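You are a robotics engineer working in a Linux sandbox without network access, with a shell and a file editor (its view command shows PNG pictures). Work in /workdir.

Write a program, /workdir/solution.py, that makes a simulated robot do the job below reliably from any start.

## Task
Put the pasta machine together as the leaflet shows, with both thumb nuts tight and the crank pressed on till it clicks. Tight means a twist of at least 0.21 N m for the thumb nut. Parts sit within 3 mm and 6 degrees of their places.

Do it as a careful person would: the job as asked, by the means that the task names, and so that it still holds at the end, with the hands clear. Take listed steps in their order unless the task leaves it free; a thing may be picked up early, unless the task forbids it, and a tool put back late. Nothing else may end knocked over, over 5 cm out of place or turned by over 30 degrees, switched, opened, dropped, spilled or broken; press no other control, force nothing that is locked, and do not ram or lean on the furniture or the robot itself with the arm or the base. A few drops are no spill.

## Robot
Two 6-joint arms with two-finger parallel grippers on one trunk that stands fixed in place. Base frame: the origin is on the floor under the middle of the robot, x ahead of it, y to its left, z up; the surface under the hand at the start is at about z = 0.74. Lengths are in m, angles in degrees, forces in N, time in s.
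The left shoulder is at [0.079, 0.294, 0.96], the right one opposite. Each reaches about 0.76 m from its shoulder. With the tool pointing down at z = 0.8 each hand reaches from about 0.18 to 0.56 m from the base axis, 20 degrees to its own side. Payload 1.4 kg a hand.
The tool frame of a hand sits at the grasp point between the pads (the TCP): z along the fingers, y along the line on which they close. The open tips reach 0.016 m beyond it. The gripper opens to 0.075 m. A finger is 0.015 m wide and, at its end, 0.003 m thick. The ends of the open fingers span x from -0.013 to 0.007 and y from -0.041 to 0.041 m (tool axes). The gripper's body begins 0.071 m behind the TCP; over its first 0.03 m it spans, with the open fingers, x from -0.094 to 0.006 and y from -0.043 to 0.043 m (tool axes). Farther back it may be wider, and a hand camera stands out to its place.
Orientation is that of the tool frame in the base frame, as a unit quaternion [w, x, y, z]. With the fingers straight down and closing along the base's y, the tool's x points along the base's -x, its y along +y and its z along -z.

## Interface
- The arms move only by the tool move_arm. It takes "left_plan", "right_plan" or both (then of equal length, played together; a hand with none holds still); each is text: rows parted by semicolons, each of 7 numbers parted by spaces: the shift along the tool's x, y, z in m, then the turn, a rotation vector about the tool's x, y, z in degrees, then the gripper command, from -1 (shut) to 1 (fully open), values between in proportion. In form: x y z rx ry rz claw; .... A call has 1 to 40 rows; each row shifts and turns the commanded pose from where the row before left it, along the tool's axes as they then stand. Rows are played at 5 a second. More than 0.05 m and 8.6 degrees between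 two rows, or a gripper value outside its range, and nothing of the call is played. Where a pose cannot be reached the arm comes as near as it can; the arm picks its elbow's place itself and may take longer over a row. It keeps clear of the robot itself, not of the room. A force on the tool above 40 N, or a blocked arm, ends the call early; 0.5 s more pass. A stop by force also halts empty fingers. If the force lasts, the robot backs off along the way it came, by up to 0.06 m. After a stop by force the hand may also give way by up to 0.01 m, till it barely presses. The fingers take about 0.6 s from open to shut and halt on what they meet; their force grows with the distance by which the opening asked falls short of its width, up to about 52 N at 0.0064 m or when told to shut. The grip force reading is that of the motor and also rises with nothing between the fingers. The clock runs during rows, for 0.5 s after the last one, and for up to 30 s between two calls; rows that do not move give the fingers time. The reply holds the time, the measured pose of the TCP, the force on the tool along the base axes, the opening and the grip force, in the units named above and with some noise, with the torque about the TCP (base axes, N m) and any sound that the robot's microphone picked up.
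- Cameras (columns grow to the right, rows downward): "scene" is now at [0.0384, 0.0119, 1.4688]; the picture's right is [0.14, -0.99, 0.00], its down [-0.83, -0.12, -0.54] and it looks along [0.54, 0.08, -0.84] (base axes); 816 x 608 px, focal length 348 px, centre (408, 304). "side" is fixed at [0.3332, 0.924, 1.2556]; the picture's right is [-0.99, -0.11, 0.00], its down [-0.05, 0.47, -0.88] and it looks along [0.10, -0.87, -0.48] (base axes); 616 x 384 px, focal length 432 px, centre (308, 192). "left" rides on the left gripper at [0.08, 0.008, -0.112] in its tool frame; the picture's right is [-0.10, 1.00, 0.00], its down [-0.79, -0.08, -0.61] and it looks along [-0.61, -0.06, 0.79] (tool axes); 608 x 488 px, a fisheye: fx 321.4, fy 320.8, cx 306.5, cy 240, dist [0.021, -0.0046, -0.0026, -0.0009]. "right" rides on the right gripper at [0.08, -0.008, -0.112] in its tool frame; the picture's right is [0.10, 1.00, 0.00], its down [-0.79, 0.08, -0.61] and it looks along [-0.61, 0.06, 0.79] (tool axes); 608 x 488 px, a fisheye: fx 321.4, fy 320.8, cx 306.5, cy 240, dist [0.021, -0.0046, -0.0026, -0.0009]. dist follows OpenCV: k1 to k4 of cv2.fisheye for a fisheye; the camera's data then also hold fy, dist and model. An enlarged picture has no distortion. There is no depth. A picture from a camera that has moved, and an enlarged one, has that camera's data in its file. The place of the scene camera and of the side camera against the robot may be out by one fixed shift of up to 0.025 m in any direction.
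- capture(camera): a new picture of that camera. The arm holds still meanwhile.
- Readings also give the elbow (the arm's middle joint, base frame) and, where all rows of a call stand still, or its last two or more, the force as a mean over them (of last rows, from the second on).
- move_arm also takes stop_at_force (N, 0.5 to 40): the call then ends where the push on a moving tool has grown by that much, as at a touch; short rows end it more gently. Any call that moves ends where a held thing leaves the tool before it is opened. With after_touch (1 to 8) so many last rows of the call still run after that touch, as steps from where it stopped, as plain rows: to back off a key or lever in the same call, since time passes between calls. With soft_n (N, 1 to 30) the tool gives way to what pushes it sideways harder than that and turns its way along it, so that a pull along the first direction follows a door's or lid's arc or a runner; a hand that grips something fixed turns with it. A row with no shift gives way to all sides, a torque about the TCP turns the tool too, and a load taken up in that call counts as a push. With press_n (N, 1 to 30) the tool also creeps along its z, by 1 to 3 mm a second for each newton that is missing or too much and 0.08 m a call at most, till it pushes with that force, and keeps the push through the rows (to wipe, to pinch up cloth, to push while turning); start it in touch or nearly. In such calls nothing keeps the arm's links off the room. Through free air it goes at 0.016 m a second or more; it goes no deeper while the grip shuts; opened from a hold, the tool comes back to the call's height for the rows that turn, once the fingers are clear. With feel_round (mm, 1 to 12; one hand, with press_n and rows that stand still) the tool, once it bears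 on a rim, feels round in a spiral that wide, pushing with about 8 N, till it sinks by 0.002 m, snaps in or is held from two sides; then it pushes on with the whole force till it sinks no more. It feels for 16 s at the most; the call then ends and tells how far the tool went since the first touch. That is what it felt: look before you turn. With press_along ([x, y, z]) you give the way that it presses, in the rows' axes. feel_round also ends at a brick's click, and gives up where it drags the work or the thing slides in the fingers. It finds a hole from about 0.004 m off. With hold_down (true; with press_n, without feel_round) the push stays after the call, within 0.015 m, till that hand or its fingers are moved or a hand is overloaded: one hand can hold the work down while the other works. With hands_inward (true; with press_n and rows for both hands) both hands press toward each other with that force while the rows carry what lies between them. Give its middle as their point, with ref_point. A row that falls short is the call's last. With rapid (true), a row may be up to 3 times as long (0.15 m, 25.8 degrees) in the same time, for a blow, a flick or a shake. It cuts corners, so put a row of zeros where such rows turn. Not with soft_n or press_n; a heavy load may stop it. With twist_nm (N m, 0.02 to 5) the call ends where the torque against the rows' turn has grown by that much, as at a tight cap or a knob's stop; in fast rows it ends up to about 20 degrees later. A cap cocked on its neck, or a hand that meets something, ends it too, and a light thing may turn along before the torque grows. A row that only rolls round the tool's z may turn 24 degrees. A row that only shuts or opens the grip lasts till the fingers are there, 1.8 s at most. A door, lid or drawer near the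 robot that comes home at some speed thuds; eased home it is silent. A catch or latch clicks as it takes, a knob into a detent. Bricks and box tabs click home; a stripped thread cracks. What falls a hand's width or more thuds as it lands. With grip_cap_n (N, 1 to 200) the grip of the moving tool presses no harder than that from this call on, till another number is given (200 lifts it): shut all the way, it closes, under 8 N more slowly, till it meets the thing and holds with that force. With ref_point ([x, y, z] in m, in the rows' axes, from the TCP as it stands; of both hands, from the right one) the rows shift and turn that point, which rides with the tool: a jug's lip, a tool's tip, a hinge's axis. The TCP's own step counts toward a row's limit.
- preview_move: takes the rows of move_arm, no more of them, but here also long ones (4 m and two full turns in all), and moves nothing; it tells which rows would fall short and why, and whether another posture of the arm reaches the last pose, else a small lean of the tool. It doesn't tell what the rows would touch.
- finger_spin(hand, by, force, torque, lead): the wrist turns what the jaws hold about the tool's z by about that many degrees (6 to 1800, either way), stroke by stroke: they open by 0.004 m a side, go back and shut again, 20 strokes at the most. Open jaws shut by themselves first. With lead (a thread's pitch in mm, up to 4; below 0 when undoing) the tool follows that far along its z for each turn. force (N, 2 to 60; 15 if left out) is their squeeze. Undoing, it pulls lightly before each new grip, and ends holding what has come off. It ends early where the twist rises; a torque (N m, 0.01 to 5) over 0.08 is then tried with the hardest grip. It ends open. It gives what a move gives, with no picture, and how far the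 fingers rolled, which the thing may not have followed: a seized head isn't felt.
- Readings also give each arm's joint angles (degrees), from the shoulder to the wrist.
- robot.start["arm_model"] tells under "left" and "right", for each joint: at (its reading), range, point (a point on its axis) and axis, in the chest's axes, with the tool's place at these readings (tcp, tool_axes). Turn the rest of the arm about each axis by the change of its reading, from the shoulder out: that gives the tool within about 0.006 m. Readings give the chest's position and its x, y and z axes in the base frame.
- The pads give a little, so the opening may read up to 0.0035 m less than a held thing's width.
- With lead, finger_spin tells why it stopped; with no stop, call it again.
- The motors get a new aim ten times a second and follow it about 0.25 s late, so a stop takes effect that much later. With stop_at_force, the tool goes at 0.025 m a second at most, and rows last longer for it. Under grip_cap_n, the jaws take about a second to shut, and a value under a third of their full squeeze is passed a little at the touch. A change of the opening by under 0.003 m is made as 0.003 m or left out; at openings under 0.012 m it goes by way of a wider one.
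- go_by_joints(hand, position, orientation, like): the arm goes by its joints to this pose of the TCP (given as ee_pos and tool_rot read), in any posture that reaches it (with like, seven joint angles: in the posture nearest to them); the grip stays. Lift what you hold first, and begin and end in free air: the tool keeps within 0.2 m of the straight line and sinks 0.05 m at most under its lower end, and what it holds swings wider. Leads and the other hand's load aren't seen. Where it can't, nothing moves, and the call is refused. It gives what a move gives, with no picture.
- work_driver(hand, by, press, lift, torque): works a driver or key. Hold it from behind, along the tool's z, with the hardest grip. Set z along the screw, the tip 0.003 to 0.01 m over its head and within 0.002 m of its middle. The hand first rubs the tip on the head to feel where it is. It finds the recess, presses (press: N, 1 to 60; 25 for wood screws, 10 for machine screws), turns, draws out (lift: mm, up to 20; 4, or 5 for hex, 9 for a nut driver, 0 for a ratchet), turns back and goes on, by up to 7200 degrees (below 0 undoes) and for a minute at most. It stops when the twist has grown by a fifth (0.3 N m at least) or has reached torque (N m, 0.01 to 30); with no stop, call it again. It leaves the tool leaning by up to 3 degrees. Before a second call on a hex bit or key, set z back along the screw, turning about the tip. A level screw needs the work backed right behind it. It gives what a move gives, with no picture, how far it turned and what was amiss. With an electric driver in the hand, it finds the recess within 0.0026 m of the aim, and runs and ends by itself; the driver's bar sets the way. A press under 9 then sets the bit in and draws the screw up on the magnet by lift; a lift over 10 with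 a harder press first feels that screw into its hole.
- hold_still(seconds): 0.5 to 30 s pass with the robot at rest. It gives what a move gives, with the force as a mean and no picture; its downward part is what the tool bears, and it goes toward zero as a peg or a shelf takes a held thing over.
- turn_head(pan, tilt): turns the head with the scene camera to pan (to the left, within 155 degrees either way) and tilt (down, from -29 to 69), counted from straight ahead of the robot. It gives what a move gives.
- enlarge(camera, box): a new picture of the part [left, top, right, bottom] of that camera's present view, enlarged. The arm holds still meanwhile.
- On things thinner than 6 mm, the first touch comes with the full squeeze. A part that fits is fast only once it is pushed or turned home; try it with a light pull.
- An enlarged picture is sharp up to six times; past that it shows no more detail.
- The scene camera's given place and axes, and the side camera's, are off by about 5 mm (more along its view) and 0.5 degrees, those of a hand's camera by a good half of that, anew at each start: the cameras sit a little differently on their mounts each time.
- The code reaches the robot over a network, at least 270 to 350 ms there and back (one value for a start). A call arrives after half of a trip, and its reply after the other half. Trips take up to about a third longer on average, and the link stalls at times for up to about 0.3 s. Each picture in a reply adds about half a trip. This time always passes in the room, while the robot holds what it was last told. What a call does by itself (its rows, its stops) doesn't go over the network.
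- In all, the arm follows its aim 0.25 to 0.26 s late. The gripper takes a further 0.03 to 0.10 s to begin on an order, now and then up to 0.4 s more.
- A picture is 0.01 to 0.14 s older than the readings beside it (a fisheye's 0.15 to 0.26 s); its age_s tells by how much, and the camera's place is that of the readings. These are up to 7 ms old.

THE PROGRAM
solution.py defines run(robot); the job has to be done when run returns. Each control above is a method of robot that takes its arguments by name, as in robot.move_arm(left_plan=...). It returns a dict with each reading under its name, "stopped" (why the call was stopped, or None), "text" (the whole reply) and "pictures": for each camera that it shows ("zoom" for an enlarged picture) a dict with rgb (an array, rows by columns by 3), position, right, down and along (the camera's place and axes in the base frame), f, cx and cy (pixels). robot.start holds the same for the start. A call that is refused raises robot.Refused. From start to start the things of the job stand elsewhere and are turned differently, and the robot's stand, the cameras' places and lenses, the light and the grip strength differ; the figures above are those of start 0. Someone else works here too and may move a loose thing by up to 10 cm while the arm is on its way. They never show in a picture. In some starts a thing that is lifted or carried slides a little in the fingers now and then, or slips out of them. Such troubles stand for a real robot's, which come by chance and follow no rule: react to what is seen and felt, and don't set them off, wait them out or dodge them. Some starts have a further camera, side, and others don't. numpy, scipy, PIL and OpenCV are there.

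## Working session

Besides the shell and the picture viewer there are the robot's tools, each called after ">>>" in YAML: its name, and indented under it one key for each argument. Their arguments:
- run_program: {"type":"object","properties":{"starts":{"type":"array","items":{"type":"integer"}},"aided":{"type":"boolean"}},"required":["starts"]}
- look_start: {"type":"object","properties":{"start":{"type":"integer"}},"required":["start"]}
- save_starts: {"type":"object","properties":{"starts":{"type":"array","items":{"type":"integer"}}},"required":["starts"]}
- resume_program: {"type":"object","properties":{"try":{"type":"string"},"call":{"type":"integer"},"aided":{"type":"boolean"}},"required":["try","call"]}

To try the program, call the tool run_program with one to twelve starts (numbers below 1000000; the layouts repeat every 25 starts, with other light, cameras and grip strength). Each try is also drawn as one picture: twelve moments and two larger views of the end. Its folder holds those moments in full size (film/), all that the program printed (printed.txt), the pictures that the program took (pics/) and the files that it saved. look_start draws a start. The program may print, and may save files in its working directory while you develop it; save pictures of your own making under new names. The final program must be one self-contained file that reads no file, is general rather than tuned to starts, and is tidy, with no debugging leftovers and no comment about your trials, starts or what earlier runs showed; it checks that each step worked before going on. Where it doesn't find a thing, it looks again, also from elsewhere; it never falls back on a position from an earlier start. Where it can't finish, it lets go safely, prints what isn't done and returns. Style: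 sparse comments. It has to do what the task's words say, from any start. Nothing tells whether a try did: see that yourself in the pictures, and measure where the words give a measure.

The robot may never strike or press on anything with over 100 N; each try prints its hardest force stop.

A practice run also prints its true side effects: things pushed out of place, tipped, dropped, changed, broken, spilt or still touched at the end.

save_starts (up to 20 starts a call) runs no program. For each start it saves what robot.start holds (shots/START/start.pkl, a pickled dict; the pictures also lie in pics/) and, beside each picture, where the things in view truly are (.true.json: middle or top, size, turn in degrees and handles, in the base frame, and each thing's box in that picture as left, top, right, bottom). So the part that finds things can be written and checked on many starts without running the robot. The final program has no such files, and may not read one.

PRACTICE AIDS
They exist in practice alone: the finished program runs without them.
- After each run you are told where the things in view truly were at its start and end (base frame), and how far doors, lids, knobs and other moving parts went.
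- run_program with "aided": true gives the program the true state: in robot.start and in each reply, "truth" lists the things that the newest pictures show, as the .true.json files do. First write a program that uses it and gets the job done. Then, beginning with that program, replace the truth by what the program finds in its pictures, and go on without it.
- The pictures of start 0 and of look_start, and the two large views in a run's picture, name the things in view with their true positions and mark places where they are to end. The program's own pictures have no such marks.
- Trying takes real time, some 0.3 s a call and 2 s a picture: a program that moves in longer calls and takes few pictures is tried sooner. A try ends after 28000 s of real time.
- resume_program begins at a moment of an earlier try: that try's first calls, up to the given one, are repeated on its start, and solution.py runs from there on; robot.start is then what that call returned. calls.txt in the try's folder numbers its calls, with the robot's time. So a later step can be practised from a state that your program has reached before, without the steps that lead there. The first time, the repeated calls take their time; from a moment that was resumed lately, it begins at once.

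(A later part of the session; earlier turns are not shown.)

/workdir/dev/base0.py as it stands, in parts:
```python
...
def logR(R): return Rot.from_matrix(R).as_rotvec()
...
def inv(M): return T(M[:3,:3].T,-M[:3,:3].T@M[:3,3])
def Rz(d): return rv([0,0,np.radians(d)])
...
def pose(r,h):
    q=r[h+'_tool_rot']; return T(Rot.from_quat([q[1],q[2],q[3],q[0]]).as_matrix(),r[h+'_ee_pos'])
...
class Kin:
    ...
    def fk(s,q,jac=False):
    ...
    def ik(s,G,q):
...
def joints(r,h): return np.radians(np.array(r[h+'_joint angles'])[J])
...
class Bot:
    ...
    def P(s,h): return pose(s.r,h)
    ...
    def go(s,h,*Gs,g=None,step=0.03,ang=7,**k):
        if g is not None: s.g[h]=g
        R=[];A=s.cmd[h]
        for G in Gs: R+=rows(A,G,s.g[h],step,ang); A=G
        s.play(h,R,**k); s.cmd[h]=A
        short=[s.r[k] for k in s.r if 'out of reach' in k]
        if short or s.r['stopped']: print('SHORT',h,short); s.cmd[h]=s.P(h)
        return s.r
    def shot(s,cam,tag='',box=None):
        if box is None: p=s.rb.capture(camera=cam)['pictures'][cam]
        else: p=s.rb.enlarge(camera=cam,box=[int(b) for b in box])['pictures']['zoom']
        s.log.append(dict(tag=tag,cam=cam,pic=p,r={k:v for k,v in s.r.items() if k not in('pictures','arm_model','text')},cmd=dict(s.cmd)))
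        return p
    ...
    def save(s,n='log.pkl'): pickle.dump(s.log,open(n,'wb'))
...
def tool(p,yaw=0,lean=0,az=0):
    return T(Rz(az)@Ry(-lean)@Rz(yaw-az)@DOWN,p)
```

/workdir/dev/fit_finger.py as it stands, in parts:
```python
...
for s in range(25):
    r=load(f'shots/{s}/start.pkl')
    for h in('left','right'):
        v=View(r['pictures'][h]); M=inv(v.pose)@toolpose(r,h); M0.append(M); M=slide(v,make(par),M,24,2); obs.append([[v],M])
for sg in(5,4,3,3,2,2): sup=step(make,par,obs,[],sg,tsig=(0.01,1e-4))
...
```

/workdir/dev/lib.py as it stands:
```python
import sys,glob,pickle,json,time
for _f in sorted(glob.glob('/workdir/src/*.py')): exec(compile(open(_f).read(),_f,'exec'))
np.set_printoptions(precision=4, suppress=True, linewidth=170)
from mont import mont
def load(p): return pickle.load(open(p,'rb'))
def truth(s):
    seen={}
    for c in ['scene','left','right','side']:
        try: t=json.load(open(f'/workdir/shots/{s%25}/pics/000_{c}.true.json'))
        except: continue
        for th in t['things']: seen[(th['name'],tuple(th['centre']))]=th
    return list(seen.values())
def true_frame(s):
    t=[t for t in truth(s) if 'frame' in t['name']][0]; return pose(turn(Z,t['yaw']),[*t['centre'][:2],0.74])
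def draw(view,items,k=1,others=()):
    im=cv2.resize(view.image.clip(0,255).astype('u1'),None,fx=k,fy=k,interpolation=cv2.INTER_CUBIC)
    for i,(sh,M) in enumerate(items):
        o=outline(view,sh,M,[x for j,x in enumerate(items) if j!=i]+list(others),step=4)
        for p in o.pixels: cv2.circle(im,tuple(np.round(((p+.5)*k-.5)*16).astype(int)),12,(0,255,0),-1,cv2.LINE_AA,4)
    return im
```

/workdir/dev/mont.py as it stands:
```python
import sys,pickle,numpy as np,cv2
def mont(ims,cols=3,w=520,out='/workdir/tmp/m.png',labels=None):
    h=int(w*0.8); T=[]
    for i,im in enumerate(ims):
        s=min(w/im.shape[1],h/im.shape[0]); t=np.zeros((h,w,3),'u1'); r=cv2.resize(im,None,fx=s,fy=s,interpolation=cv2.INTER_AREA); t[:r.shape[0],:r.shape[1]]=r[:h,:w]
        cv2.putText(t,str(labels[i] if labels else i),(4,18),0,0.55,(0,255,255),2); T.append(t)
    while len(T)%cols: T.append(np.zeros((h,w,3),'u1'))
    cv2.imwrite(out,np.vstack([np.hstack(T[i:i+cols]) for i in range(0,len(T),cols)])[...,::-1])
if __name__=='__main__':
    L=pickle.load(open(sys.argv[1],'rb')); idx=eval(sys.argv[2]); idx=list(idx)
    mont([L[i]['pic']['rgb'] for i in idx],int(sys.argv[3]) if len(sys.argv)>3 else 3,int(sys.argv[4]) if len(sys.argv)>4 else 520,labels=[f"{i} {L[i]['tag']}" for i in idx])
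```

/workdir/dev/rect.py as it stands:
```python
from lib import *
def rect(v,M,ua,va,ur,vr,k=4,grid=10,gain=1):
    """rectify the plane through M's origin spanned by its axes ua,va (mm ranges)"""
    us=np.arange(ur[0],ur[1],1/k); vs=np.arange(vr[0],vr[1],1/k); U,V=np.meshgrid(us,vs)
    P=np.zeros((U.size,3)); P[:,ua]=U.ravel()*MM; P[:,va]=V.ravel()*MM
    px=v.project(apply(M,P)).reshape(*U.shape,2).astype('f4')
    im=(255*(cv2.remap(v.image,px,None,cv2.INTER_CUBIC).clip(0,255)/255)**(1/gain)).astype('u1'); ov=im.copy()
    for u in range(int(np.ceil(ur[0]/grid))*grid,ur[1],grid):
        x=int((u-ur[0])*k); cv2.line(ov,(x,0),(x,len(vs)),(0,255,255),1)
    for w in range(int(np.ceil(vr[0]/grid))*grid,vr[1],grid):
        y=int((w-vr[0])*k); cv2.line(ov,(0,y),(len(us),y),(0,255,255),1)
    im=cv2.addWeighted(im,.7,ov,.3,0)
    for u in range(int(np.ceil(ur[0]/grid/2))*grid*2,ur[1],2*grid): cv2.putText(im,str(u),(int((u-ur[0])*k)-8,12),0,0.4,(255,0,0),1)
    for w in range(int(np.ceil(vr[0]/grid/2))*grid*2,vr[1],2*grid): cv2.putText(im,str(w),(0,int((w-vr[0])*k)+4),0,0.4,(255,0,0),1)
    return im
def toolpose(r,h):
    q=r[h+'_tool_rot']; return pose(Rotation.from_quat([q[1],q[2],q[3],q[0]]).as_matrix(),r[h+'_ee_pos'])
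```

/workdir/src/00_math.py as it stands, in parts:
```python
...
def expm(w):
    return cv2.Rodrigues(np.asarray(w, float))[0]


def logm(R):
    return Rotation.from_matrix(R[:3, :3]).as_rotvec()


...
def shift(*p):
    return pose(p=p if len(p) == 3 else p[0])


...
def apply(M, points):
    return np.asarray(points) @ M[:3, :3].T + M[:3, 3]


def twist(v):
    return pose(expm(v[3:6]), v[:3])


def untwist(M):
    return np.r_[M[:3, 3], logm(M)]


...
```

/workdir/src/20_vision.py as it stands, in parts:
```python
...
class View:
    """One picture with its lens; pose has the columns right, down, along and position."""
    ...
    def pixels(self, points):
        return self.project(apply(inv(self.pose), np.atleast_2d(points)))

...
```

View /workdir/tmp/m.png

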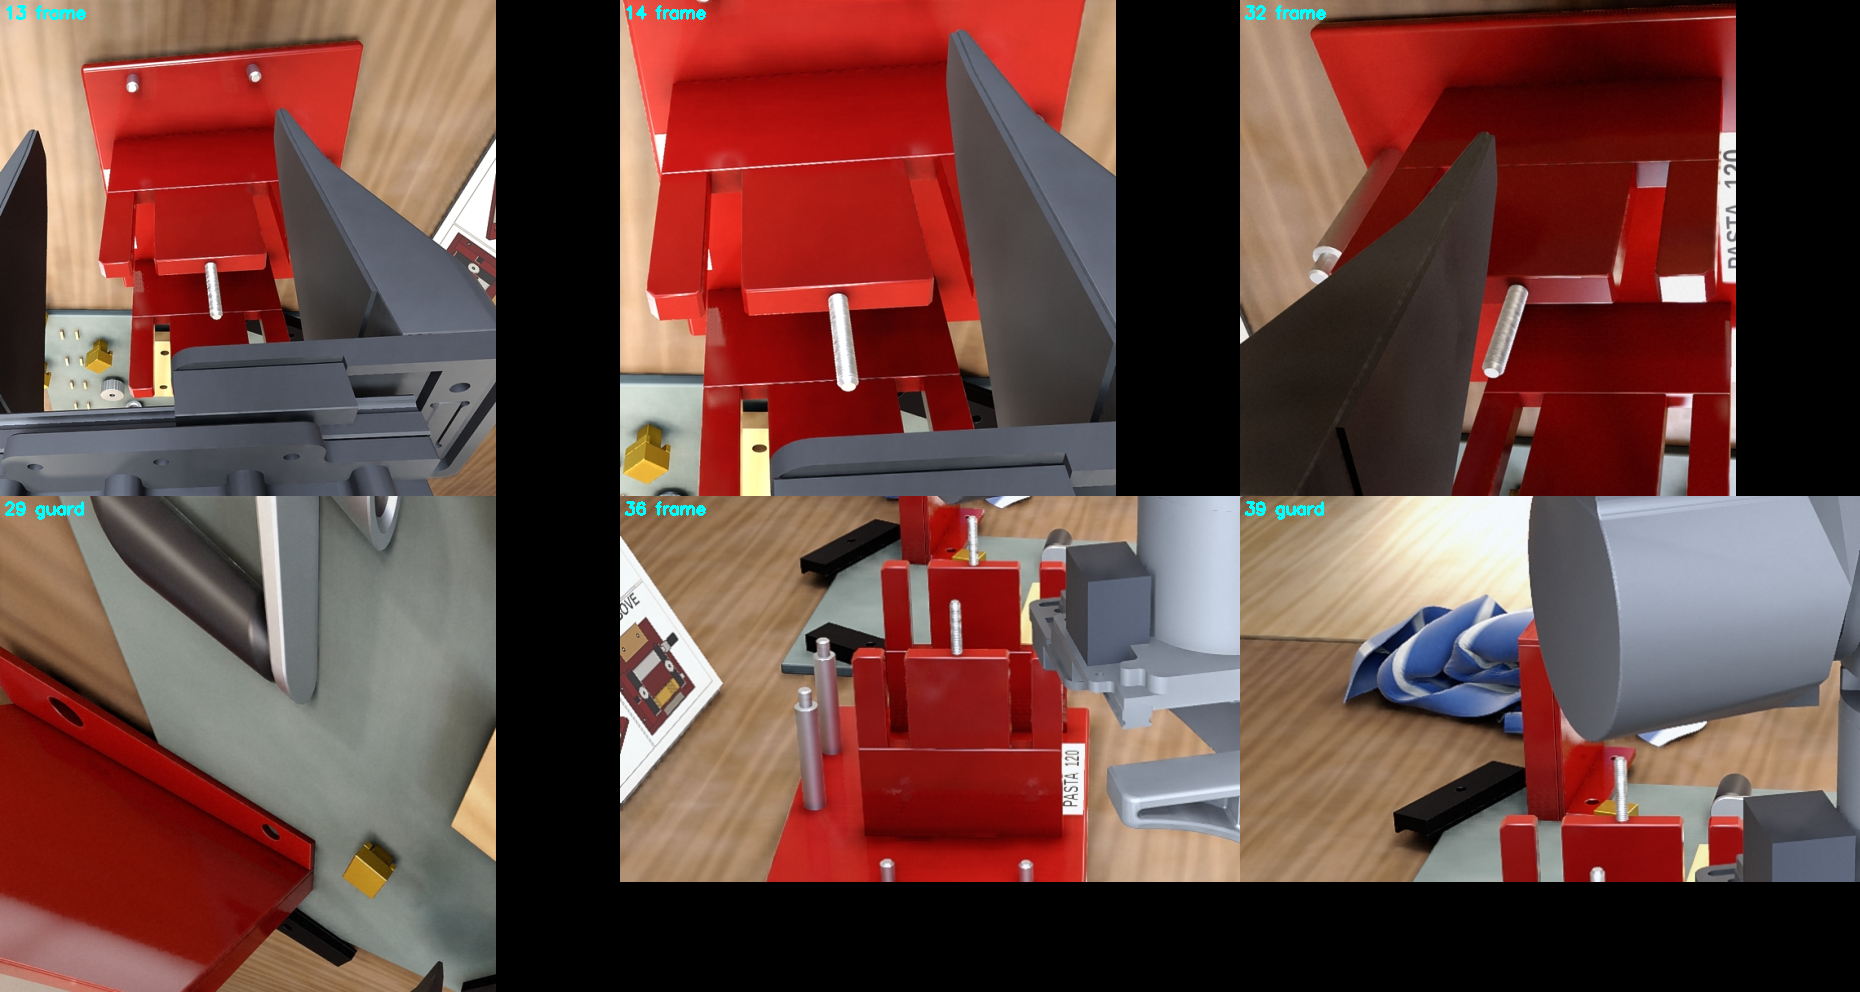

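```bash
cd /workdir && python3 - <<'E'
import sys; sys.path.insert(0,'dev')
from mont import mont
import cv2
mont([cv2.imread(f'runs/003_start0/pics/{i:03d}_zoom.png')[...,::-1] for i in range(6,12)],3,640)
E
```

```text
(no output)
```

View /workdir/tmp/m.png

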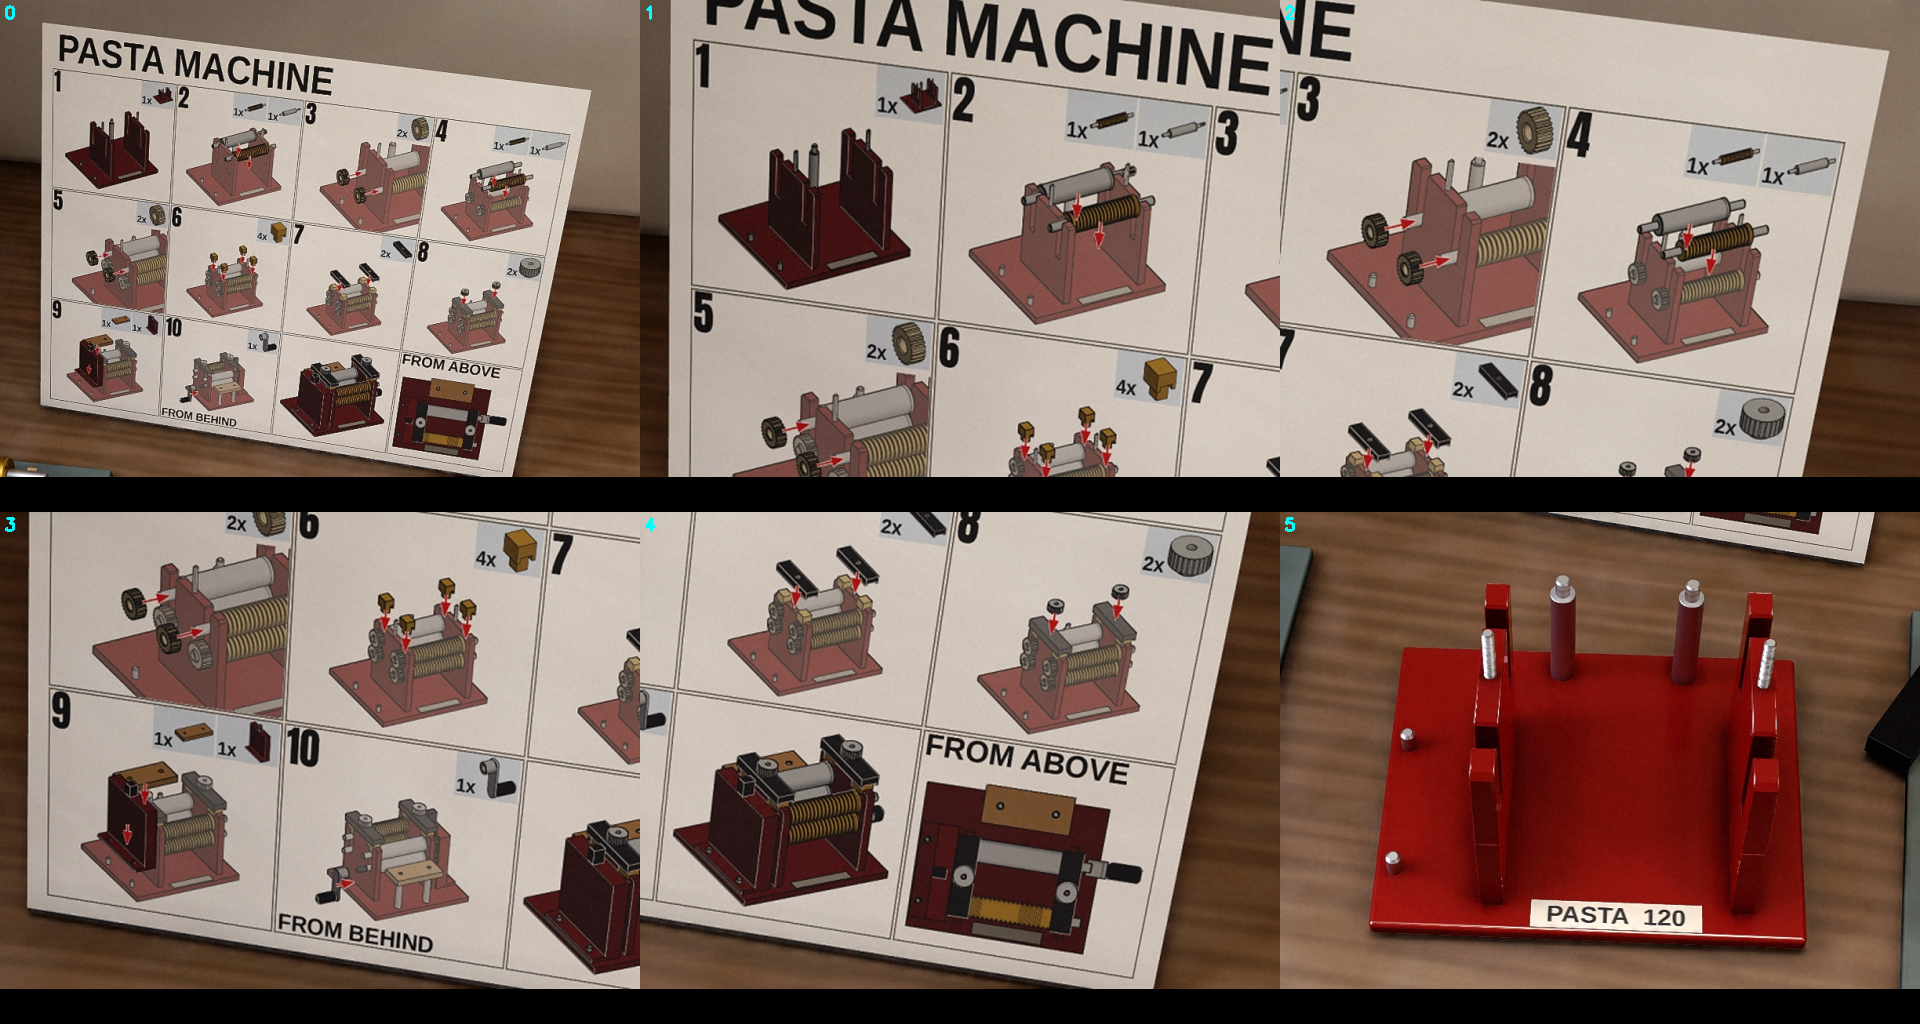

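```bash
cd /workdir && cat > dev/armerr.py <<'E'
from lib import *
from rect import toolpose
import base0
from scipy.optimize import least_squares
D=load('data/handerr.pkl')
for s in (6,23,31):
    st=load(f'runs/008_start{s}/log.pkl'); F=true_frame(s)
    am=load(f'shots/{s%25}/start.pkl')['arm_model']
    for h in('left','right'):
        K=base0.Kin(am[h])
        print(s,h)
        for d in D:
            if d[0]!=s or d[1]!=h: continue
            _,_,r,cmd,told,M=d
            T=toolpose(r,h); cam=F@shift(0,0,-0.002)@inv(M); Tt=cam@inv(told)@T
            print(np.degrees(base0.joints(r,h)).round(0),((Tt[:3,3]-T[:3,3])*1e3).round(1),np.degrees(logm(Tt[:3,:3]@T[:3,:3].T)).round(2),np.degrees(logm(T[:3,:3].T@Tt[:3,:3])).round(2))
E
python3 dev/armerr.py | head -60
```

```text
6 left
[ 11.  11. 102.  57.  88.  91.] [-2.5  3.4 -2.1] [ 2.52  0.71 -2.03] [-1.25 -1.96  2.37]
[ 51.  19.  88.  60. 100. -40.] [ 2.3 -0.6 -1.6] [ 2.73 -0.57 -2.2 ] [-0.38  2.    2.91]
[38. 27. 77. 57. 98. 58.] [ 1.8  2.2 -3.6] [ 3.63 -0.31 -1.82] [-2.53 -1.07  3.01]
[ 54.  -4. 121.  46. 103. -84.] [ 0.2 -0.5 -2.2] [ 3.02 -0.39 -2.06] [1.41 1.52 3.03]
[37. 34. 63. 66. 95.  3.] [ 2.1 -0.2 -1.9] [ 2.95 -0.53 -2.14] [-1.96  0.99  2.96]
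[ 23.   7. 101.  66.  92.  57.] [ 0.4  2.5 -1.3] [ 2.6   0.11 -2.44] [-1.99 -1.19  2.71]
[38. 17. 94. 42. 80. 43.] [ 4.1  3.5 -5.7] [ 3.29 -1.33 -1.15] [-2.79 -0.7   2.39]
[25.  9. 98. 67. 89. 94.] [-1.1  2.3 -2.3] [ 2.8   0.32 -2.34] [-1.36 -2.28  2.52]
[ 20.  18.  90.  46.  83. -53.] [-0.9 -2.4 -1.4] [ 2.23 -0.07 -1.85] [0.12 1.47 2.49]
[ 40.  53.  31.  82.  88. -69.] [-0.  -0.8 -2.6] [ 2.27 -0.26 -2.13] [0.75 1.75 2.49]
[  40.   36.   66.   70.   90. -104.] [-1.1 -0.6 -2.5] [ 2.28  0.17 -2.22] [1.88 0.85 2.44]
[ 25.  35.  62.  65.  85. -33.] [ 0.4 -2.2 -1. ] [ 2.27 -0.2  -2.14] [-0.62  1.59  2.61]
[ 38.  35.  66.  56.  89. -16.] [ 2.2  0.6 -2.8] [ 2.71 -0.64 -2.02] [-1.16  1.56  2.83]
[ 24.  21.  84.  60.  89. -27.] [ 0.5 -1.3 -0.5] [ 2.12 -0.03 -2.13] [-0.77  1.38  2.56]
6 right
[ 56.  35.  66.  67.  84. -71.] [  6.2 -14.6  -6. ] [-3.49  2.45  1.54] [-4.28  1.05 -1.08]
[53. 33. 75. 40. 98.  1.] [  2.1 -12.5 -10.7] [-3.63  2.95  2.22] [-1.26  4.4  -2.43]
[47. 19. 90. 43. 85. 22.] [  1.7 -12.1  -7.1] [-2.91  2.87  2.1 ] [ 0.55  4.31 -1.47]
[ 60.  52.  37.  82.  94. -43.] [  6.2 -15.5  -5.3] [-3.65  2.83  1.5 ] [-3.66  2.69 -1.72]
[ 56.  45.  51.  76.  93. -20.] [  4.  -13.9  -3.6] [-3.34  3.18  1.76] [-2.49  3.84 -1.85]
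[ 60.  40.  59.  73.  96. -77.] [  6.7 -14.4  -6. ] [-3.73  2.64  1.39] [-4.4   0.38 -1.82]
[ 62.  32.  72.  63.  98. -75.] [  7.6 -14.4  -6.8] [-3.92  2.59  1.59] [-4.48  0.41 -2.08]
[ 49.  49.  46.  60.  79. -65.] [  3.4 -13.5 -10.6] [-3.41  2.48  1.8 ] [-4.2   1.53 -0.99]
[ 48.  31.  76.  51.  90. -93.] [  3.3 -10.9  -9.9] [-3.23  2.74  1.83] [-4.21 -0.77 -1.74]
[ 50.   3. 114.  32. 107.  76.] [  1.6 -11.1 -10.3] [-2.91  2.69  2.08] [ 2.91  2.   -2.75]
[38. 35. 64. 79. 91. 94.] [ 1.  -7.9 -2.6] [-1.25  2.98  1.72] [ 3.13  0.71 -1.75]
[50. 33. 67. 64. 90. -4.] [  3.6 -14.3  -4.7] [-2.95  3.24  1.69] [-1.35  4.26 -1.44]
[ 64.  46.  51.  66.  95. -85.] [  7.8 -14.7  -9.6] [-4.18  2.05  1.48] [-4.52 -0.01 -1.85]
[ 60.  45.  50.  71.  99. -23.] [  4.  -13.8  -6.2] [-3.73  2.98  1.86] [-2.77  3.6  -2.37]
23 left
[ 28.   6. 108.  56.  88.  90.] [-3.3 -6.5  1.9] [-1.46 -1.95 -0.02] [2.4  0.41 0.04]
[ 66.  22.  83.  61. 100. -41.] [-6.3 -7.1 -3.7] [-2.1  -0.38 -0.09] [-0.95 -1.87 -0.4 ]
[ 39.  46.  46.  83.  94. -44.] [-3.8 -4.4 -3.1] [-1.98 -1.47 -0.12] [-1.2  -2.15 -0.08]
[51. 30. 73. 58. 98. 58.] [-6.6 -7.4 -1.5] [-1.7  -0.97 -0.2 ] [ 1.82 -0.73 -0.19]
[ 71.  -1. 117.  45. 103. -85.] [-6.4 -8.1 -0.5] [-2.1  -0.01 -0.22] [-1.88 -0.88 -0.43]
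[51. 34. 63. 66. 96.  3.] [-7.1 -7.  -2.6] [-1.83 -1.1  -0.4 ] [ 0.5  -2.11  0.08]
[52. 22. 87. 44. 80. 43.] [-7.2 -6.2 -0.2] [-1.56 -1.37 -0.17] [ 1.35 -1.48  0.55]
[43.  9. 99. 67. 89. 94.] [-6.7 -9.9  0.8] [-1.77 -1.35 -0.24] [2.16 0.54 0.25]
[ 34.  11.  99.  44.  83. -52.] [-3.3 -4.2  2.2] [-1.72 -1.86 -0.44] [-1.6  -1.94  0.52]
[ 52.  58.  22.  88.  88. -70.] [-3.6 -4.5 -3.7] [-2.09 -0.84 -0.11] [-1.79 -1.36  0.06]
[  54.   36.   66.   70.   90. -103.] [-2.5 -6.7 -1.4] [-2.29 -0.74  0.03] [-2.4  -0.22 -0.12]
[ 38.  30.  71.  62.  85. -33.] [-4.2 -5.  -0.7] [-1.66 -1.67 -0.36] [-0.94 -2.14  0.47]
[ 48.  53.  35.  83.  93. -88.] [-2.4 -4.3 -3.1] [-2.25 -0.86  0.  ] [-2.2  -0.94 -0.25]
[ 50.  37.  64.  56.  90. -16.] [-4.4 -4.9 -2.2] [-1.72 -1.23 -0.13] [-0.4  -2.08  0.08]
23 right
[50. 44. 47. 74. 92. 27.] [ 3.3 -9.7 -9.3] [-2.31  1.49 -5.1 ] [2.83 1.77 4.73]
[ 46.  50.  37.  74.  82. -54.] [ -1.6  -8.3 -11. ] [-2.72  2.54 -4.86] [-1.45  3.18  5.03]
[45. 46. 50. 78. 92.  3.] [ 1.7 -8.3 -7.3] [-2.68  1.   -5.08] [1.89 2.72 4.8 ]
[ 42.  48.  43.  84.  89. -71.] [-1.5 -9.4 -7.4] [-2.77  1.01 -5.06] [-1.86  2.5   4.95]
[ 58.  11. 100.  57.  85. -70.] [  0.3 -14.4 -10.1] [-3.39  1.02 -5.36] [-2.07  2.88  5.35]
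[43. 41. 55. 72. 83. 37.] [ 2.8 -8.5 -8.9] [-3.01  1.92 -4.94] [3.21 1.13 5.05]
[61. 30. 72. 57. 92. 29.] [  4.1 -11.1 -12.3] [-2.58  1.57 -4.98] [3.06 1.91 4.57]
[ 55.   9. 108.  31.  99.   3.] [  2.3  -9.5 -11.5] [-1.17  2.15 -4.41] [1.59 2.79 3.9 ]
[ 48.  40.  58.  81.  90. -83.] [ -1.1 -10.9  -6.7] [-3.06  0.39 -4.96] [-2.32  2.14  4.92]
[ 36.  25.  80.  48.  87. -22.] [-0.  -6.8 -9.5] [-0.87  3.01 -4.76] [0.19 2.96 4.86]
[55. 35. 67. 65. 90. 11.] [  2.9 -11.1  -9.5] [-2.76  1.21 -5.18] [2.31 2.56 4.9 ]
[ 47.  -5. 117.  41.  85.  20.] [  2.5  -9.8 -10.1] [-2.03  2.63 -4.77] [2.59 2.09 4.77]
[44. 33. 69. 51. 96. 44.] [  3.1  -8.4 -10.3] [-1.03  2.24 -4.61] [2.91 1.05 4.22]
31 left
```

```bash
cd /workdir && cat > dev/armerr.py <<'E'
from lib import *
from rect import toolpose
import base0
from scipy.optimize import least_squares
D=load('data/handerr.pkl')
def grav(K,q):
    # gravity torque features: masses at forearm middle, wrist, hand
    A,J=K.fk(q,True); out=[]
    A=np.eye(4); W=[];P=[]
    for i in range(6):
        W.append(A[:3,:3]@K.ax[i]); P.append(apply(A,K.pt[i])); R=expm(K.ax[i]*(q[i]-K.q0[i])); A=A@pose(R,K.pt[i]-R@K.pt[i])
    T=A@K.M
    ms=[(1,(P[1]+P[2])/2,1.3),(2,(P[2]+P[3])/2,1.0),(3,P[4],0.45),(4,P[5],0.35),(5,apply(T,[-.03,0,-.1]),0.8)]
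    return np.array([sum(np.cross(p-P[j],[0,0,-9.81*m])@W[j] for k,p,m in ms if k>=j) for j in range(6)])
for mode in ('off','off+cam','off+cam+sag','off+cam+sag+gain','off+cam+sag+fric'):
  print(mode)
  for s in (6,23,31):
    F=true_frame(s); am=load(f'shots/{s%25}/start.pkl')['arm_model']
    for h in('left','right'):
        K=base0.Kin(am[h]); ob=[]
        for d in D:
            if d[0]!=s or d[1]!=h: continue
            _,_,r,cmd,told,M=d
            T=toolpose(r,h); q=base0.joints(r,h); q=K.ik(T,q)[0]; qc=K.ik(cmd[h],q)[0]
            ob.append((q,inv(T)@told,M,grav(K,q),qc-q))
        qm=np.mean([o[0] for o in ob],0)
        def res(x):
            R=[]
            for q,C,M,g,lag in ob:
                qq=q+x[:6]+('sag' in mode)*x[12:18]*g+('gain' in mode)*x[18:24]*(q-qm)+('fric' in mode)*x[18:24]*lag*10
                cam=K.fk(qq)@C@twist(x[6:12]*('cam' in mode))
                E=untwist(inv(F@twist(x[24:30])@shift(0,0,.08))@cam@M@shift(0,0,.082)); R+=list(E/([.0005]*3+[.002]*3))
            return np.r_[R,x[:6]/.05,x[6:9]/.003,x[9:12]/.006,x[12:18]/.02,x[18:24]/.05,x[24:27]/.0005,x[27:29]/.0005,x[29]/.006]
        x=least_squares(res,np.zeros(30),loss='soft_l1').x; r=res(x)[:6*len(ob)].reshape(-1,6)*([.5]*3+[.115]*3)
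        print(s,h[0],'rms',np.sqrt((r**2).mean(0)).round(2),'off',np.degrees(x[:6]).round(1),'cam',(x[6:9]*1e3).round(1),np.degrees(x[9:12]).round(1),*(['sag',np.degrees(x[12:18]).round(2)] if 'sag' in mode else []),*([x[18:24].round(3)] if mode.count('+')>2 else []))
print(g:=np.array([o[3] for o in ob]).round(2)[:5])
E
python3 dev/armerr.py
```

```text
off
6 l rms [2.38 2.25 1.66 0.29 0.41 0.18] off [ 0.6  0.8 -0.7  1.   1.7 -1.9] cam [ 0. -0. -0.] [-0. -0.  0.]
6 r rms [2.33 2.02 1.   0.34 0.36 0.21] off [-1.   1.5 -1.5  4.3 -0.8 -1.4] cam [-0.  0. -0.] [-0.  0. -0.]
23 l rms [1.45 1.86 0.87 0.22 0.23 0.12] off [-0.4  0.5 -0.3 -2.2 -0.8 -0.4] cam [-0.  0. -0.] [ 0. -0.  0.]
23 r rms [0.82 2.03 1.02 0.18 0.12 0.23] off [-0.5  0.6  0.8  1.5  1.6  5.1] cam [ 0. -0.  0.] [-0. -0. -0.]
31 l rms [3.67 2.27 0.94 0.13 0.17 0.11] off [ 0.2  1.  -1.   1.8  1.4 -2.8] cam [ 0.  0. -0.] [-0. -0.  0.]
31 r rms [1.28 1.26 0.62 0.2  0.12 0.15] off [-0.8  1.1 -0.4  3.2 -0.8 -1.3] cam [0. 0. 0.] [-0. -0. -0.]
off+cam
6 l rms [1.43 0.46 0.78 0.08 0.23 0.12] off [ 0.5  0.6 -0.3  1.1  1.5 -2.6] cam [-1.   1.6  0.8] [-0.5 -0.   0.1]
6 r rms [0.95 0.74 0.59 0.13 0.14 0.15] off [-0.8  1.2 -0.2  2.9 -0.7 -1.5] cam [ 0.2  1.7 -3.6] [0.3 0.5 0.2]
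23 l rms [0.98 1.31 0.64 0.21 0.21 0.13] off [-0.3  0.7 -0.4 -2.2 -1.  -0.4] cam [-1.1 -1.1 -2.5] [-0.1  0.1  0.1]
23 r rms [0.27 0.84 0.94 0.19 0.11 0.22] off [-0.5  0.4  1.   1.5  1.6  5.5] cam [-1.3  1.2  2. ] [ 0.1 -0.2 -0. ]
31 l rms [1.42 0.43 0.88 0.08 0.22 0.11] off [ 0.3  0.6 -0.6  1.4  1.5 -3.1] cam [-2.3 -2.6 -1.8] [ 0.1 -0.2 -0. ]
31 r rms [0.8  0.65 0.6  0.15 0.13 0.15] off [-0.6  1.2 -0.2  2.9 -0.7 -1.2] cam [ 0.5 -0.8 -2.4] [-0.1  0.  -0. ]
off+cam+sag
6 l rms [1.4  0.49 0.78 0.08 0.21 0.12] off [ 0.4  0.4 -0.6  1.   1.5 -2.7] cam [-1.1  1.   1.8] [-0.5  0.   0.1] sag [-0.    0.01  0.04  0.28 -0.87  0.06]
6 r rms [1.   0.75 0.49 0.07 0.1  0.15] off [-0.8  0.8 -0.2  3.1 -0.7 -1.6] cam [ 0.1 -0.3 -1.5] [0.4 0.5 0.2] sag [ 0.    0.01 -0.04  0.41  1.1   0.55]
23 l rms [1.   1.2  0.5  0.14 0.12 0.13] off [-0.1 -0.6  1.5 -2.3 -1.  -0.3] cam [-0.9 -2.5 -0.9] [-0.1  0.1  0.1] sag [ 0.    0.07 -0.25  0.55  1.37  0.46]
23 r rms [0.21 0.92 0.92 0.16 0.13 0.22] off [-0.5  1.   1.3  1.6  1.6  5.5] cam [-1.6  0.6  2.6] [ 0.1 -0.1  0. ] sag [ 0.   -0.03 -0.15  0.32  0.81  1.  ]
31 l rms [1.38 0.45 0.93 0.08 0.2  0.11] off [ 0.2  0.4  0.2  1.1  1.5 -3.1] cam [-2.4 -3.  -1.1] [-0.  -0.2  0. ] sag [-0.    0.01 -0.12  0.46 -1.05  0.13]
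31 r rms [0.86 0.66 0.5  0.08 0.09 0.15] off [-0.6  0.8 -0.6  3.2 -0.6 -1.3] cam [ 0.4 -2.9 -0.2] [-0.1  0.1  0. ] sag [-0.    0.01  0.02  0.36  1.22  0.1 ]
off+cam+sag+gain
6 l rms [1.02 0.47 0.84 0.08 0.24 0.16] off [ 0.5  1.  -1.7  1.   1.6 -2.5] cam [-0.9  1.6  1.5] [-0.5  0.   0.1] sag [ 0.   -0.01  0.17  0.45 -0.17 -0.03] [-0.012  0.007  0.006  0.009 -0.004  0.001]
6 r rms [0.72 0.65 0.39 0.08 0.12 0.15] off [-1.2  2.4 -2.8  3.3 -0.6 -1.5] cam [-0.   1.  -2.1] [0.5 0.6 0.2] sag [-0.   -0.03  0.11  0.8   2.39 -0.11] [-0.022  0.015  0.017  0.019  0.004  0.001]
23 l rms [0.82 0.8  0.52 0.18 0.09 0.12] off [-0.1 -0.   0.8 -3.  -0.9 -0.2] cam [-0.9 -2.1 -1.4] [-0.1  0.2  0.1] sag [-0.    0.03 -0.15  1.59  0.81 -0.2 ] [-0.004  0.008  0.005  0.025 -0.01  -0.001]
23 r rms [0.26 0.69 0.9  0.17 0.11 0.18] off [-0.6  0.2  1.5  1.2  1.6  5.4] cam [-1.6  1.4  1.5] [ 0.1 -0.1 -0. ] sag [ 0.    0.09 -0.23  0.66  0.7  -0.04] [-0.012 -0.012  0.007  0.015 -0.004 -0.003]
31 l rms [0.99 0.42 0.9  0.07 0.23 0.13] off [ 0.3  1.6 -1.9  1.   1.6 -3. ] cam [-2.1 -2.2 -1.6] [ 0.  -0.2 -0. ] sag [ 0.   -0.09  0.18  0.63 -0.45 -0.12] [-0.012  0.017  0.007  0.012 -0.005  0.001]
31 r rms [0.65 0.63 0.39 0.08 0.11 0.17] off [-1.   2.3 -2.9  3.2 -0.5 -1.2] cam [ 0.3 -1.3 -1.2] [0.1 0.1 0.1] sag [ 0.   -0.01  0.12  0.9   3.03 -0.12] [-0.023  0.012  0.018  0.022  0.011  0.001]
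off+cam+sag+fric
6 l rms [1.2  0.37 0.77 0.09 0.2  0.1 ] off [ 0.4  0.5 -0.4  1.   1.5 -2.6] cam [-0.9  1.2  1.7] [-0.5  0.   0.1] sag [ 0.    0.    0.02  0.39 -0.84  0.04] [-0.033  0.012  0.01   0.009  0.002  0.012]
6 r rms [0.5  0.48 0.38 0.08 0.1  0.06] off [-0.9  1.2 -1.5  3.3 -0.8 -1.7] cam [-0.2  0.4 -1.8] [0.4 0.5 0.2] sag [-0.    0.    0.11  0.24  0.34  0.61] [-0.074 -0.006 -0.002 -0.007 -0.041 -0.025]
23 l rms [0.42 0.3  0.51 0.13 0.05 0.07] off [-0.1 -0.6 -0.8 -1.9 -0.9 -0.3] cam [-0.9 -2.6 -0.5] [0.  0.1 0.1] sag [-0.    0.07  0.14 -0.19  1.74  0.08] [-0.065  0.002  0.007 -0.02  -0.022 -0.017]
23 r rms [0.35 0.78 0.82 0.15 0.1  0.17] off [-0.5  0.9  1.1  1.7  1.7  5.3] cam [-1.7  0.2  3.5] [ 0.  -0.1  0.1] sag [-0.   -0.03 -0.12  0.37  0.42  0.49] [-0.067  0.008  0.017  0.004 -0.012  0.009]
31 l rms [1.34 0.37 0.99 0.09 0.2  0.1 ] off [ 0.2  0.5  0.6  1.1  1.5 -3.1] cam [-2.2 -2.8 -1.2] [-0.  -0.1  0. ] sag [-0.    0.01 -0.22  0.64 -0.9  -0.17] [-0.046  0.008  0.009  0.009  0.016 -0.006]
31 r rms [0.45 0.51 0.39 0.07 0.11 0.12] off [-0.8  1.6 -2.2  3.4 -0.7 -1.4] cam [-0.3 -1.8 -0.6] [-0.1  0.1  0. ] sag [ 0.   -0.01  0.15  0.24  1.05 -0.12] [-0.078 -0.01  -0.013 -0.013 -0.014  0.009]
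[[ 0.   10.5   5.72  0.53 -0.04  0.02]
 [ 0.   10.76  6.2   1.02 -0.08  0.01]
 [ 0.    8.76  6.07  0.89  0.08 -0.03]
 [ 0.   12.01  5.42  0.38 -0.12  0.02]
 [ 0.   11.42  5.46  0.32 -0.07  0.01]]
```

```bash
cd /workdir
cat > solution.py <<'E'
import sys,os; sys.path.insert(0,'/workdir/dev')
from base0 import *
def run(robot):
    b=Bot(robot); h='left'
    t=[t for t in robot.start['truth'] if 'frame' in t['name']][0] if isinstance(robot.start['truth'],list) else [t for t in robot.start['truth']['things'] if 'frame' in t['name']][0]
    F=T(Rz(t['yaw']),[*t['centre'][:2],0.74])
    G=F@tool([-0.051,-0.019,0.112],90)
    up=lambda G,z:T(p=(0,0,z))@G
    def rep(tag):
        r=b.r=robot.hold_still(seconds=1); D=b.P(h)@inv(b.cmd[h])
        print(tag,np.round(b.P(h)[:3,3]-b.cmd[h][:3,3],4),np.degrees(logR(D[:3,:3])).round(1),r[h+'_ft_force'],r[h+'_ft_torque'],r[h+'_finger_gap'])
    b.go(h,up(G,0.1)); rep('above'); b.go(h,G); rep('at'); b.go(h,G,g=-1); rep('shut')
    for z in(0.02,0.04,0.06): b.go(h,up(G,z),step=0.01); rep(f'up{z}'); b.shot('side','up')
    b.go(h,G,step=0.01); rep('down')
    c=F[:3,3]; M=np.eye(4)
    for k in range(1,5):
        M=T(p=(-0.02*k,0,0))@T(p=c)@T(Rz(12*k))@T(p=-c); b.go(h,up(M@G,0.01),step=0.006,ang=3); rep(f'turn{k}')
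    b.go(h,b.P(h)); b.go(h,b.cmd[h],g=1); b.go(h,up(b.cmd[h],0.11)); b.shot('scene'); b.save()
E
```

```text
(no output)
```

>>> run_program:
  starts: [0]
  aided: true

```text
start 0: the program ran to its end; ended at 48 s after 29 calls; force stops 0; side effects: none; picture: runs/010_start0/film.png
truly, at the start (base frame, m): pasta machine frame middle [0.523, 0.063, 0.823], turned -84.0 degrees; drive roller middle [0.452, 0.382, 0.769], turned 1.0 degrees; smooth roller middle [0.514, 0.39, 0.769], turned 1.0 degrees; grooved roller middle [0.576, 0.391, 0.769], turned 1.0 degrees; grooved roller middle [0.638, 0.392, 0.769], turned 1.0 degrees; gear middle [0.372, 0.493, 0.764], turned 1.0 degrees; gear middle [0.373, 0.441, 0.764], turned 1.0 degrees; gear middle [0.374, 0.389, 0.764], turned 1.0 degrees; gear middle [0.375, 0.337, 0.764], turned 1.0 degrees; bearing block middle [0.562, -0.267, 0.763], turned -104.0 degrees; bearing block middle [0.412, -0.158, 0.763], turned 140.0 degrees; bearing block middle [0.34, -0.199, 0.763], turned 123.0 degrees; bearing block middle [0.35, -0.097, 0.754], turned 16.0 degrees; keeper bar middle [0.611, -0.121, 0.756], turned -117.0 degrees; keeper bar middle [0.674, -0.321, 0.756], turned 156.0 degrees; feed table middle [0.482, -0.18, 0.763], turned -90.0 degrees
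truly, at the end (base frame, m): pasta machine frame middle [0.455, 0.066, 0.823], turned -39.0 degrees; drive roller middle [0.452, 0.382, 0.769], turned 1.0 degrees; smooth roller middle [0.514, 0.39, 0.769], turned 1.0 degrees; grooved roller middle [0.576, 0.391, 0.769], turned 1.0 degrees; grooved roller middle [0.638, 0.392, 0.769], turned 1.0 degrees; gear middle [0.372, 0.493, 0.764], turned 1.0 degrees; gear middle [0.373, 0.441, 0.764], turned 1.0 degrees; gear middle [0.374, 0.389, 0.764], turned 1.0 degrees; gear middle [0.375, 0.337, 0.764], turned 1.0 degrees; bearing block middle [0.562, -0.267, 0.763], turned -104.0 degrees; bearing block middle [0.412, -0.158, 0.763], turned 140.0 degrees; bearing block middle [0.34, -0.199, 0.763], turned 123.0 degrees; bearing block middle [0.35, -0.097, 0.754], turned 16.0 degrees; keeper bar middle [0.611, -0.121, 0.756], turned -117.0 degrees; keeper bar middle [0.674, -0.321, 0.756], turned 156.0 degrees; feed table middle [0.482, -0.18, 0.763], turned -90.0 degrees
SHORT left ['row 5 (row 5: joint 4 at its end (1 is at the shoulder); short by 0.016 m and 1.0 degrees)']
above [-0.0001  0.0002  0.0002] [0. 0. 0.] [-2.0, 1.1, -0.5] [-0.02, -0.03, 0.0] 0.075
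at [-0.0001 -0.0004  0.0001] [ 0.1 -0.1 -0.3] [-1.6, 1.2, 0.4] [0.0, -0.09, -0.01] 0.075
shut [-0.0014 -0.0025 -0.002 ] [-0.6  0.3 -0.7] [1.3, 0.1, 0.5] [-0.22, 0.0, -0.19] 0.0119
SHORT left ['row 3 (row 3: joint 4 at its end (1 is at the shoulder); short by 0.008 m and 0.0 degrees)']
up0.02 [-0.0004 -0.0003 -0.0004] [ 0.1  0.  -0. ] [0.2, 0.1, -3.4] [-0.34, -0.25, -0.11] 0.0119
SHORT left ['row 2 (row 2: joint 4 at its end (1 is at the shoulder); short by 0.008 m and 0.0 degrees)']
up0.04 [0.0001 0.0001 0.0001] [ 0.  -0.1  0. ] [4.8, -2.4, -6.1] [-0.25, 0.24, -0.2] 0.0119
SHORT left ['row 2 (row 2: joint 4 at its end (1 is at the shoulder); short by 0.01 m and 0.0 degrees)']
up0.06 [ 0.0004 -0.0004  0.0007] [ 0.  -0.1 -0.1] [-1.7, 1.1, -9.0] [-0.42, -0.19, -0.14] 0.0119
down [-0.0013 -0.0013 -0.0003] [-0.6  0.1 -1. ] [5.3, -0.7, -7.6] [-0.3, 0.38, -0.35] 0.0119
turn1 [ 0.0042 -0.0015 -0.01  ] [ 0.3 -1.  -2.5] [1.7, -0.7, -12.3] [-0.6, -0.5, -0.56] 0.0121
turn2 [ 0.0061 -0.0031 -0.0093] [ 0.5 -1.8 -3. ] [4.0, -0.8, -13.4] [-0.53, -0.58, -0.64] 0.0121
turn3 [ 0.0087 -0.0031 -0.0088] [ 1.1 -2.5 -3.8] [4.9, -2.9, -13.1] [-0.14, -0.3, -0.84] 0.0119
turn4 [ 0.0088 -0.     -0.0086] [ 2.4 -2.6 -2.8] [4.8, -3.2, -14.9] [-0.1, -0.27, -0.73] 0.0119
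```

View /workdir/runs/010_start0/film.png

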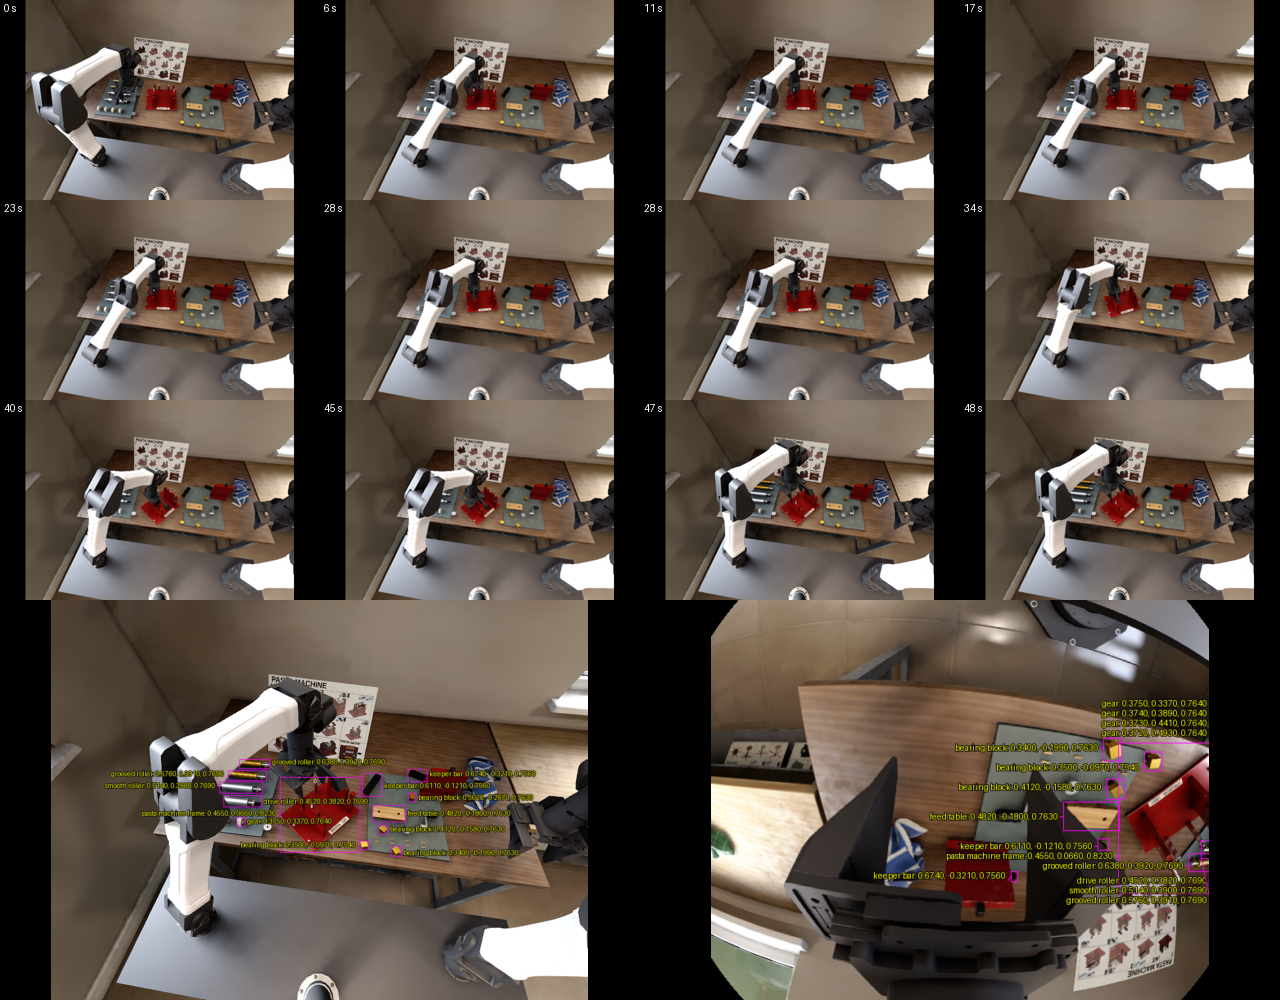

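```bash
cd /workdir
cat > dev/maps.py <<'E'
from lib import *
ims=[]
for s in range(25):
    r=load(f'shots/{s}/start.pkl'); v=View(r['pictures']['scene']); F=true_frame(s)
    xs=np.arange(0.95,0.0,-0.0035); ys=np.arange(0.80,-0.65,-0.0035); Yy,Xx=np.meshgrid(ys,xs)
    P=np.c_[Xx.ravel(),Yy.ravel(),np.full(Xx.size,0.745)]
    im=cv2.remap(v.image,v.pixels(P).reshape(*Xx.shape,2).astype('f4'),None,cv2.INTER_LINEAR); im=(255*(im/np.percentile(im,97)).clip(0,1)**.8).astype('u1')
    px=lambda p:(int((0.80-p[1])/.0035),int((0.95-p[0])/.0035))
    for y in(.3,-.3): cv2.circle(im,px((.06,y)),int(.5/.0035),(0,255,255),1)
    c=apply(F,np.array([[-115,-93,0],[115,-93,0],[115,93,0],[-115,93,0]])*MM); cv2.polylines(im,[np.array([px(p) for p in c])],True,(0,255,0),1)
    cv2.circle(im,px(apply(F,[-.1,0,0])),3,(0,255,0),-1)
    for t in truth(s):
        if 'frame' not in t['name']: cv2.circle(im,px(t['centre']),2,(255,0,255),-1)
    cv2.putText(im,str(s),(4,18),0,0.6,(255,255,0),2); ims.append(im)
cv2.imwrite('tmp/m.png',np.vstack([np.hstack(ims[i:i+5]) for i in range(0,25,5)])[...,::-1])
E
python3 dev/maps.py; cat runs/007_start0/solution.py
```

```text
import sys,os; sys.path.insert(0,'/workdir/dev')
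from base0 import *
def run(robot):
    b=Bot(robot); pan=b.r['head pan, tilt'][0]
    for h,s in (('left',1),('right',-1)):
        az=s*80+pan*0.8; base=np.array([0.06,0.3*s,0]); p=b.P(h)[:3,3]; d=p-base
        a0=np.degrees(np.arctan2(d[1],d[0])); r0=np.hypot(d[0],d[1])
        Gs=[tool(base+[(r0+(0.19-r0)*min(1,2*t))*np.cos(np.radians(a0+(az-a0)*t)),(r0+(0.19-r0)*min(1,2*t))*np.sin(np.radians(a0+(az-a0)*t)),0.98],a0+(az-a0)*t) for t in np.linspace(0.15,1,6)]
        b.go(h,*Gs,step=0.04,ang=8)
    p=b.shot('scene','full')
    rgb=p['rgb'].astype(float); red=((rgb[...,0]>2.6*rgb[...,1])&(rgb[...,0]>2.2*rgb[...,2])&(rgb[...,0]>40)).astype('u1')
    n,lab,st,ce=cv2.connectedComponentsWithStats(cv2.morphologyEx(red,cv2.MORPH_CLOSE,np.ones((3,3)))); k=1+np.argmax(st[1:,4]); u,v=ce[k]
    d=p['along']+p['right']*(u-p['cx'])/p['f']+p['down']*(v-p['cy'])/p['f']; X=p['position']+d*(0.78-p['position'][2])/d[2]
    b.zoom('scene',p,X,0.135,'frame')
    R=Rz(45 if pan>40 else 0)
    for dx,dy,half in ((-0.03,0.33,0.2),(-0.12,-0.27,0.15),(0.08,-0.31,0.15),(-0.05,0,0.25)):
        b.zoom('scene',p,X+R@[dx,dy,-0.02],half,'tile')
    if 'side' in robot.start['pictures']:
        p=b.shot('side','full'); b.zoom('side',p,X+[0,0,0.02],0.13,'frame')
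    b.save()
```

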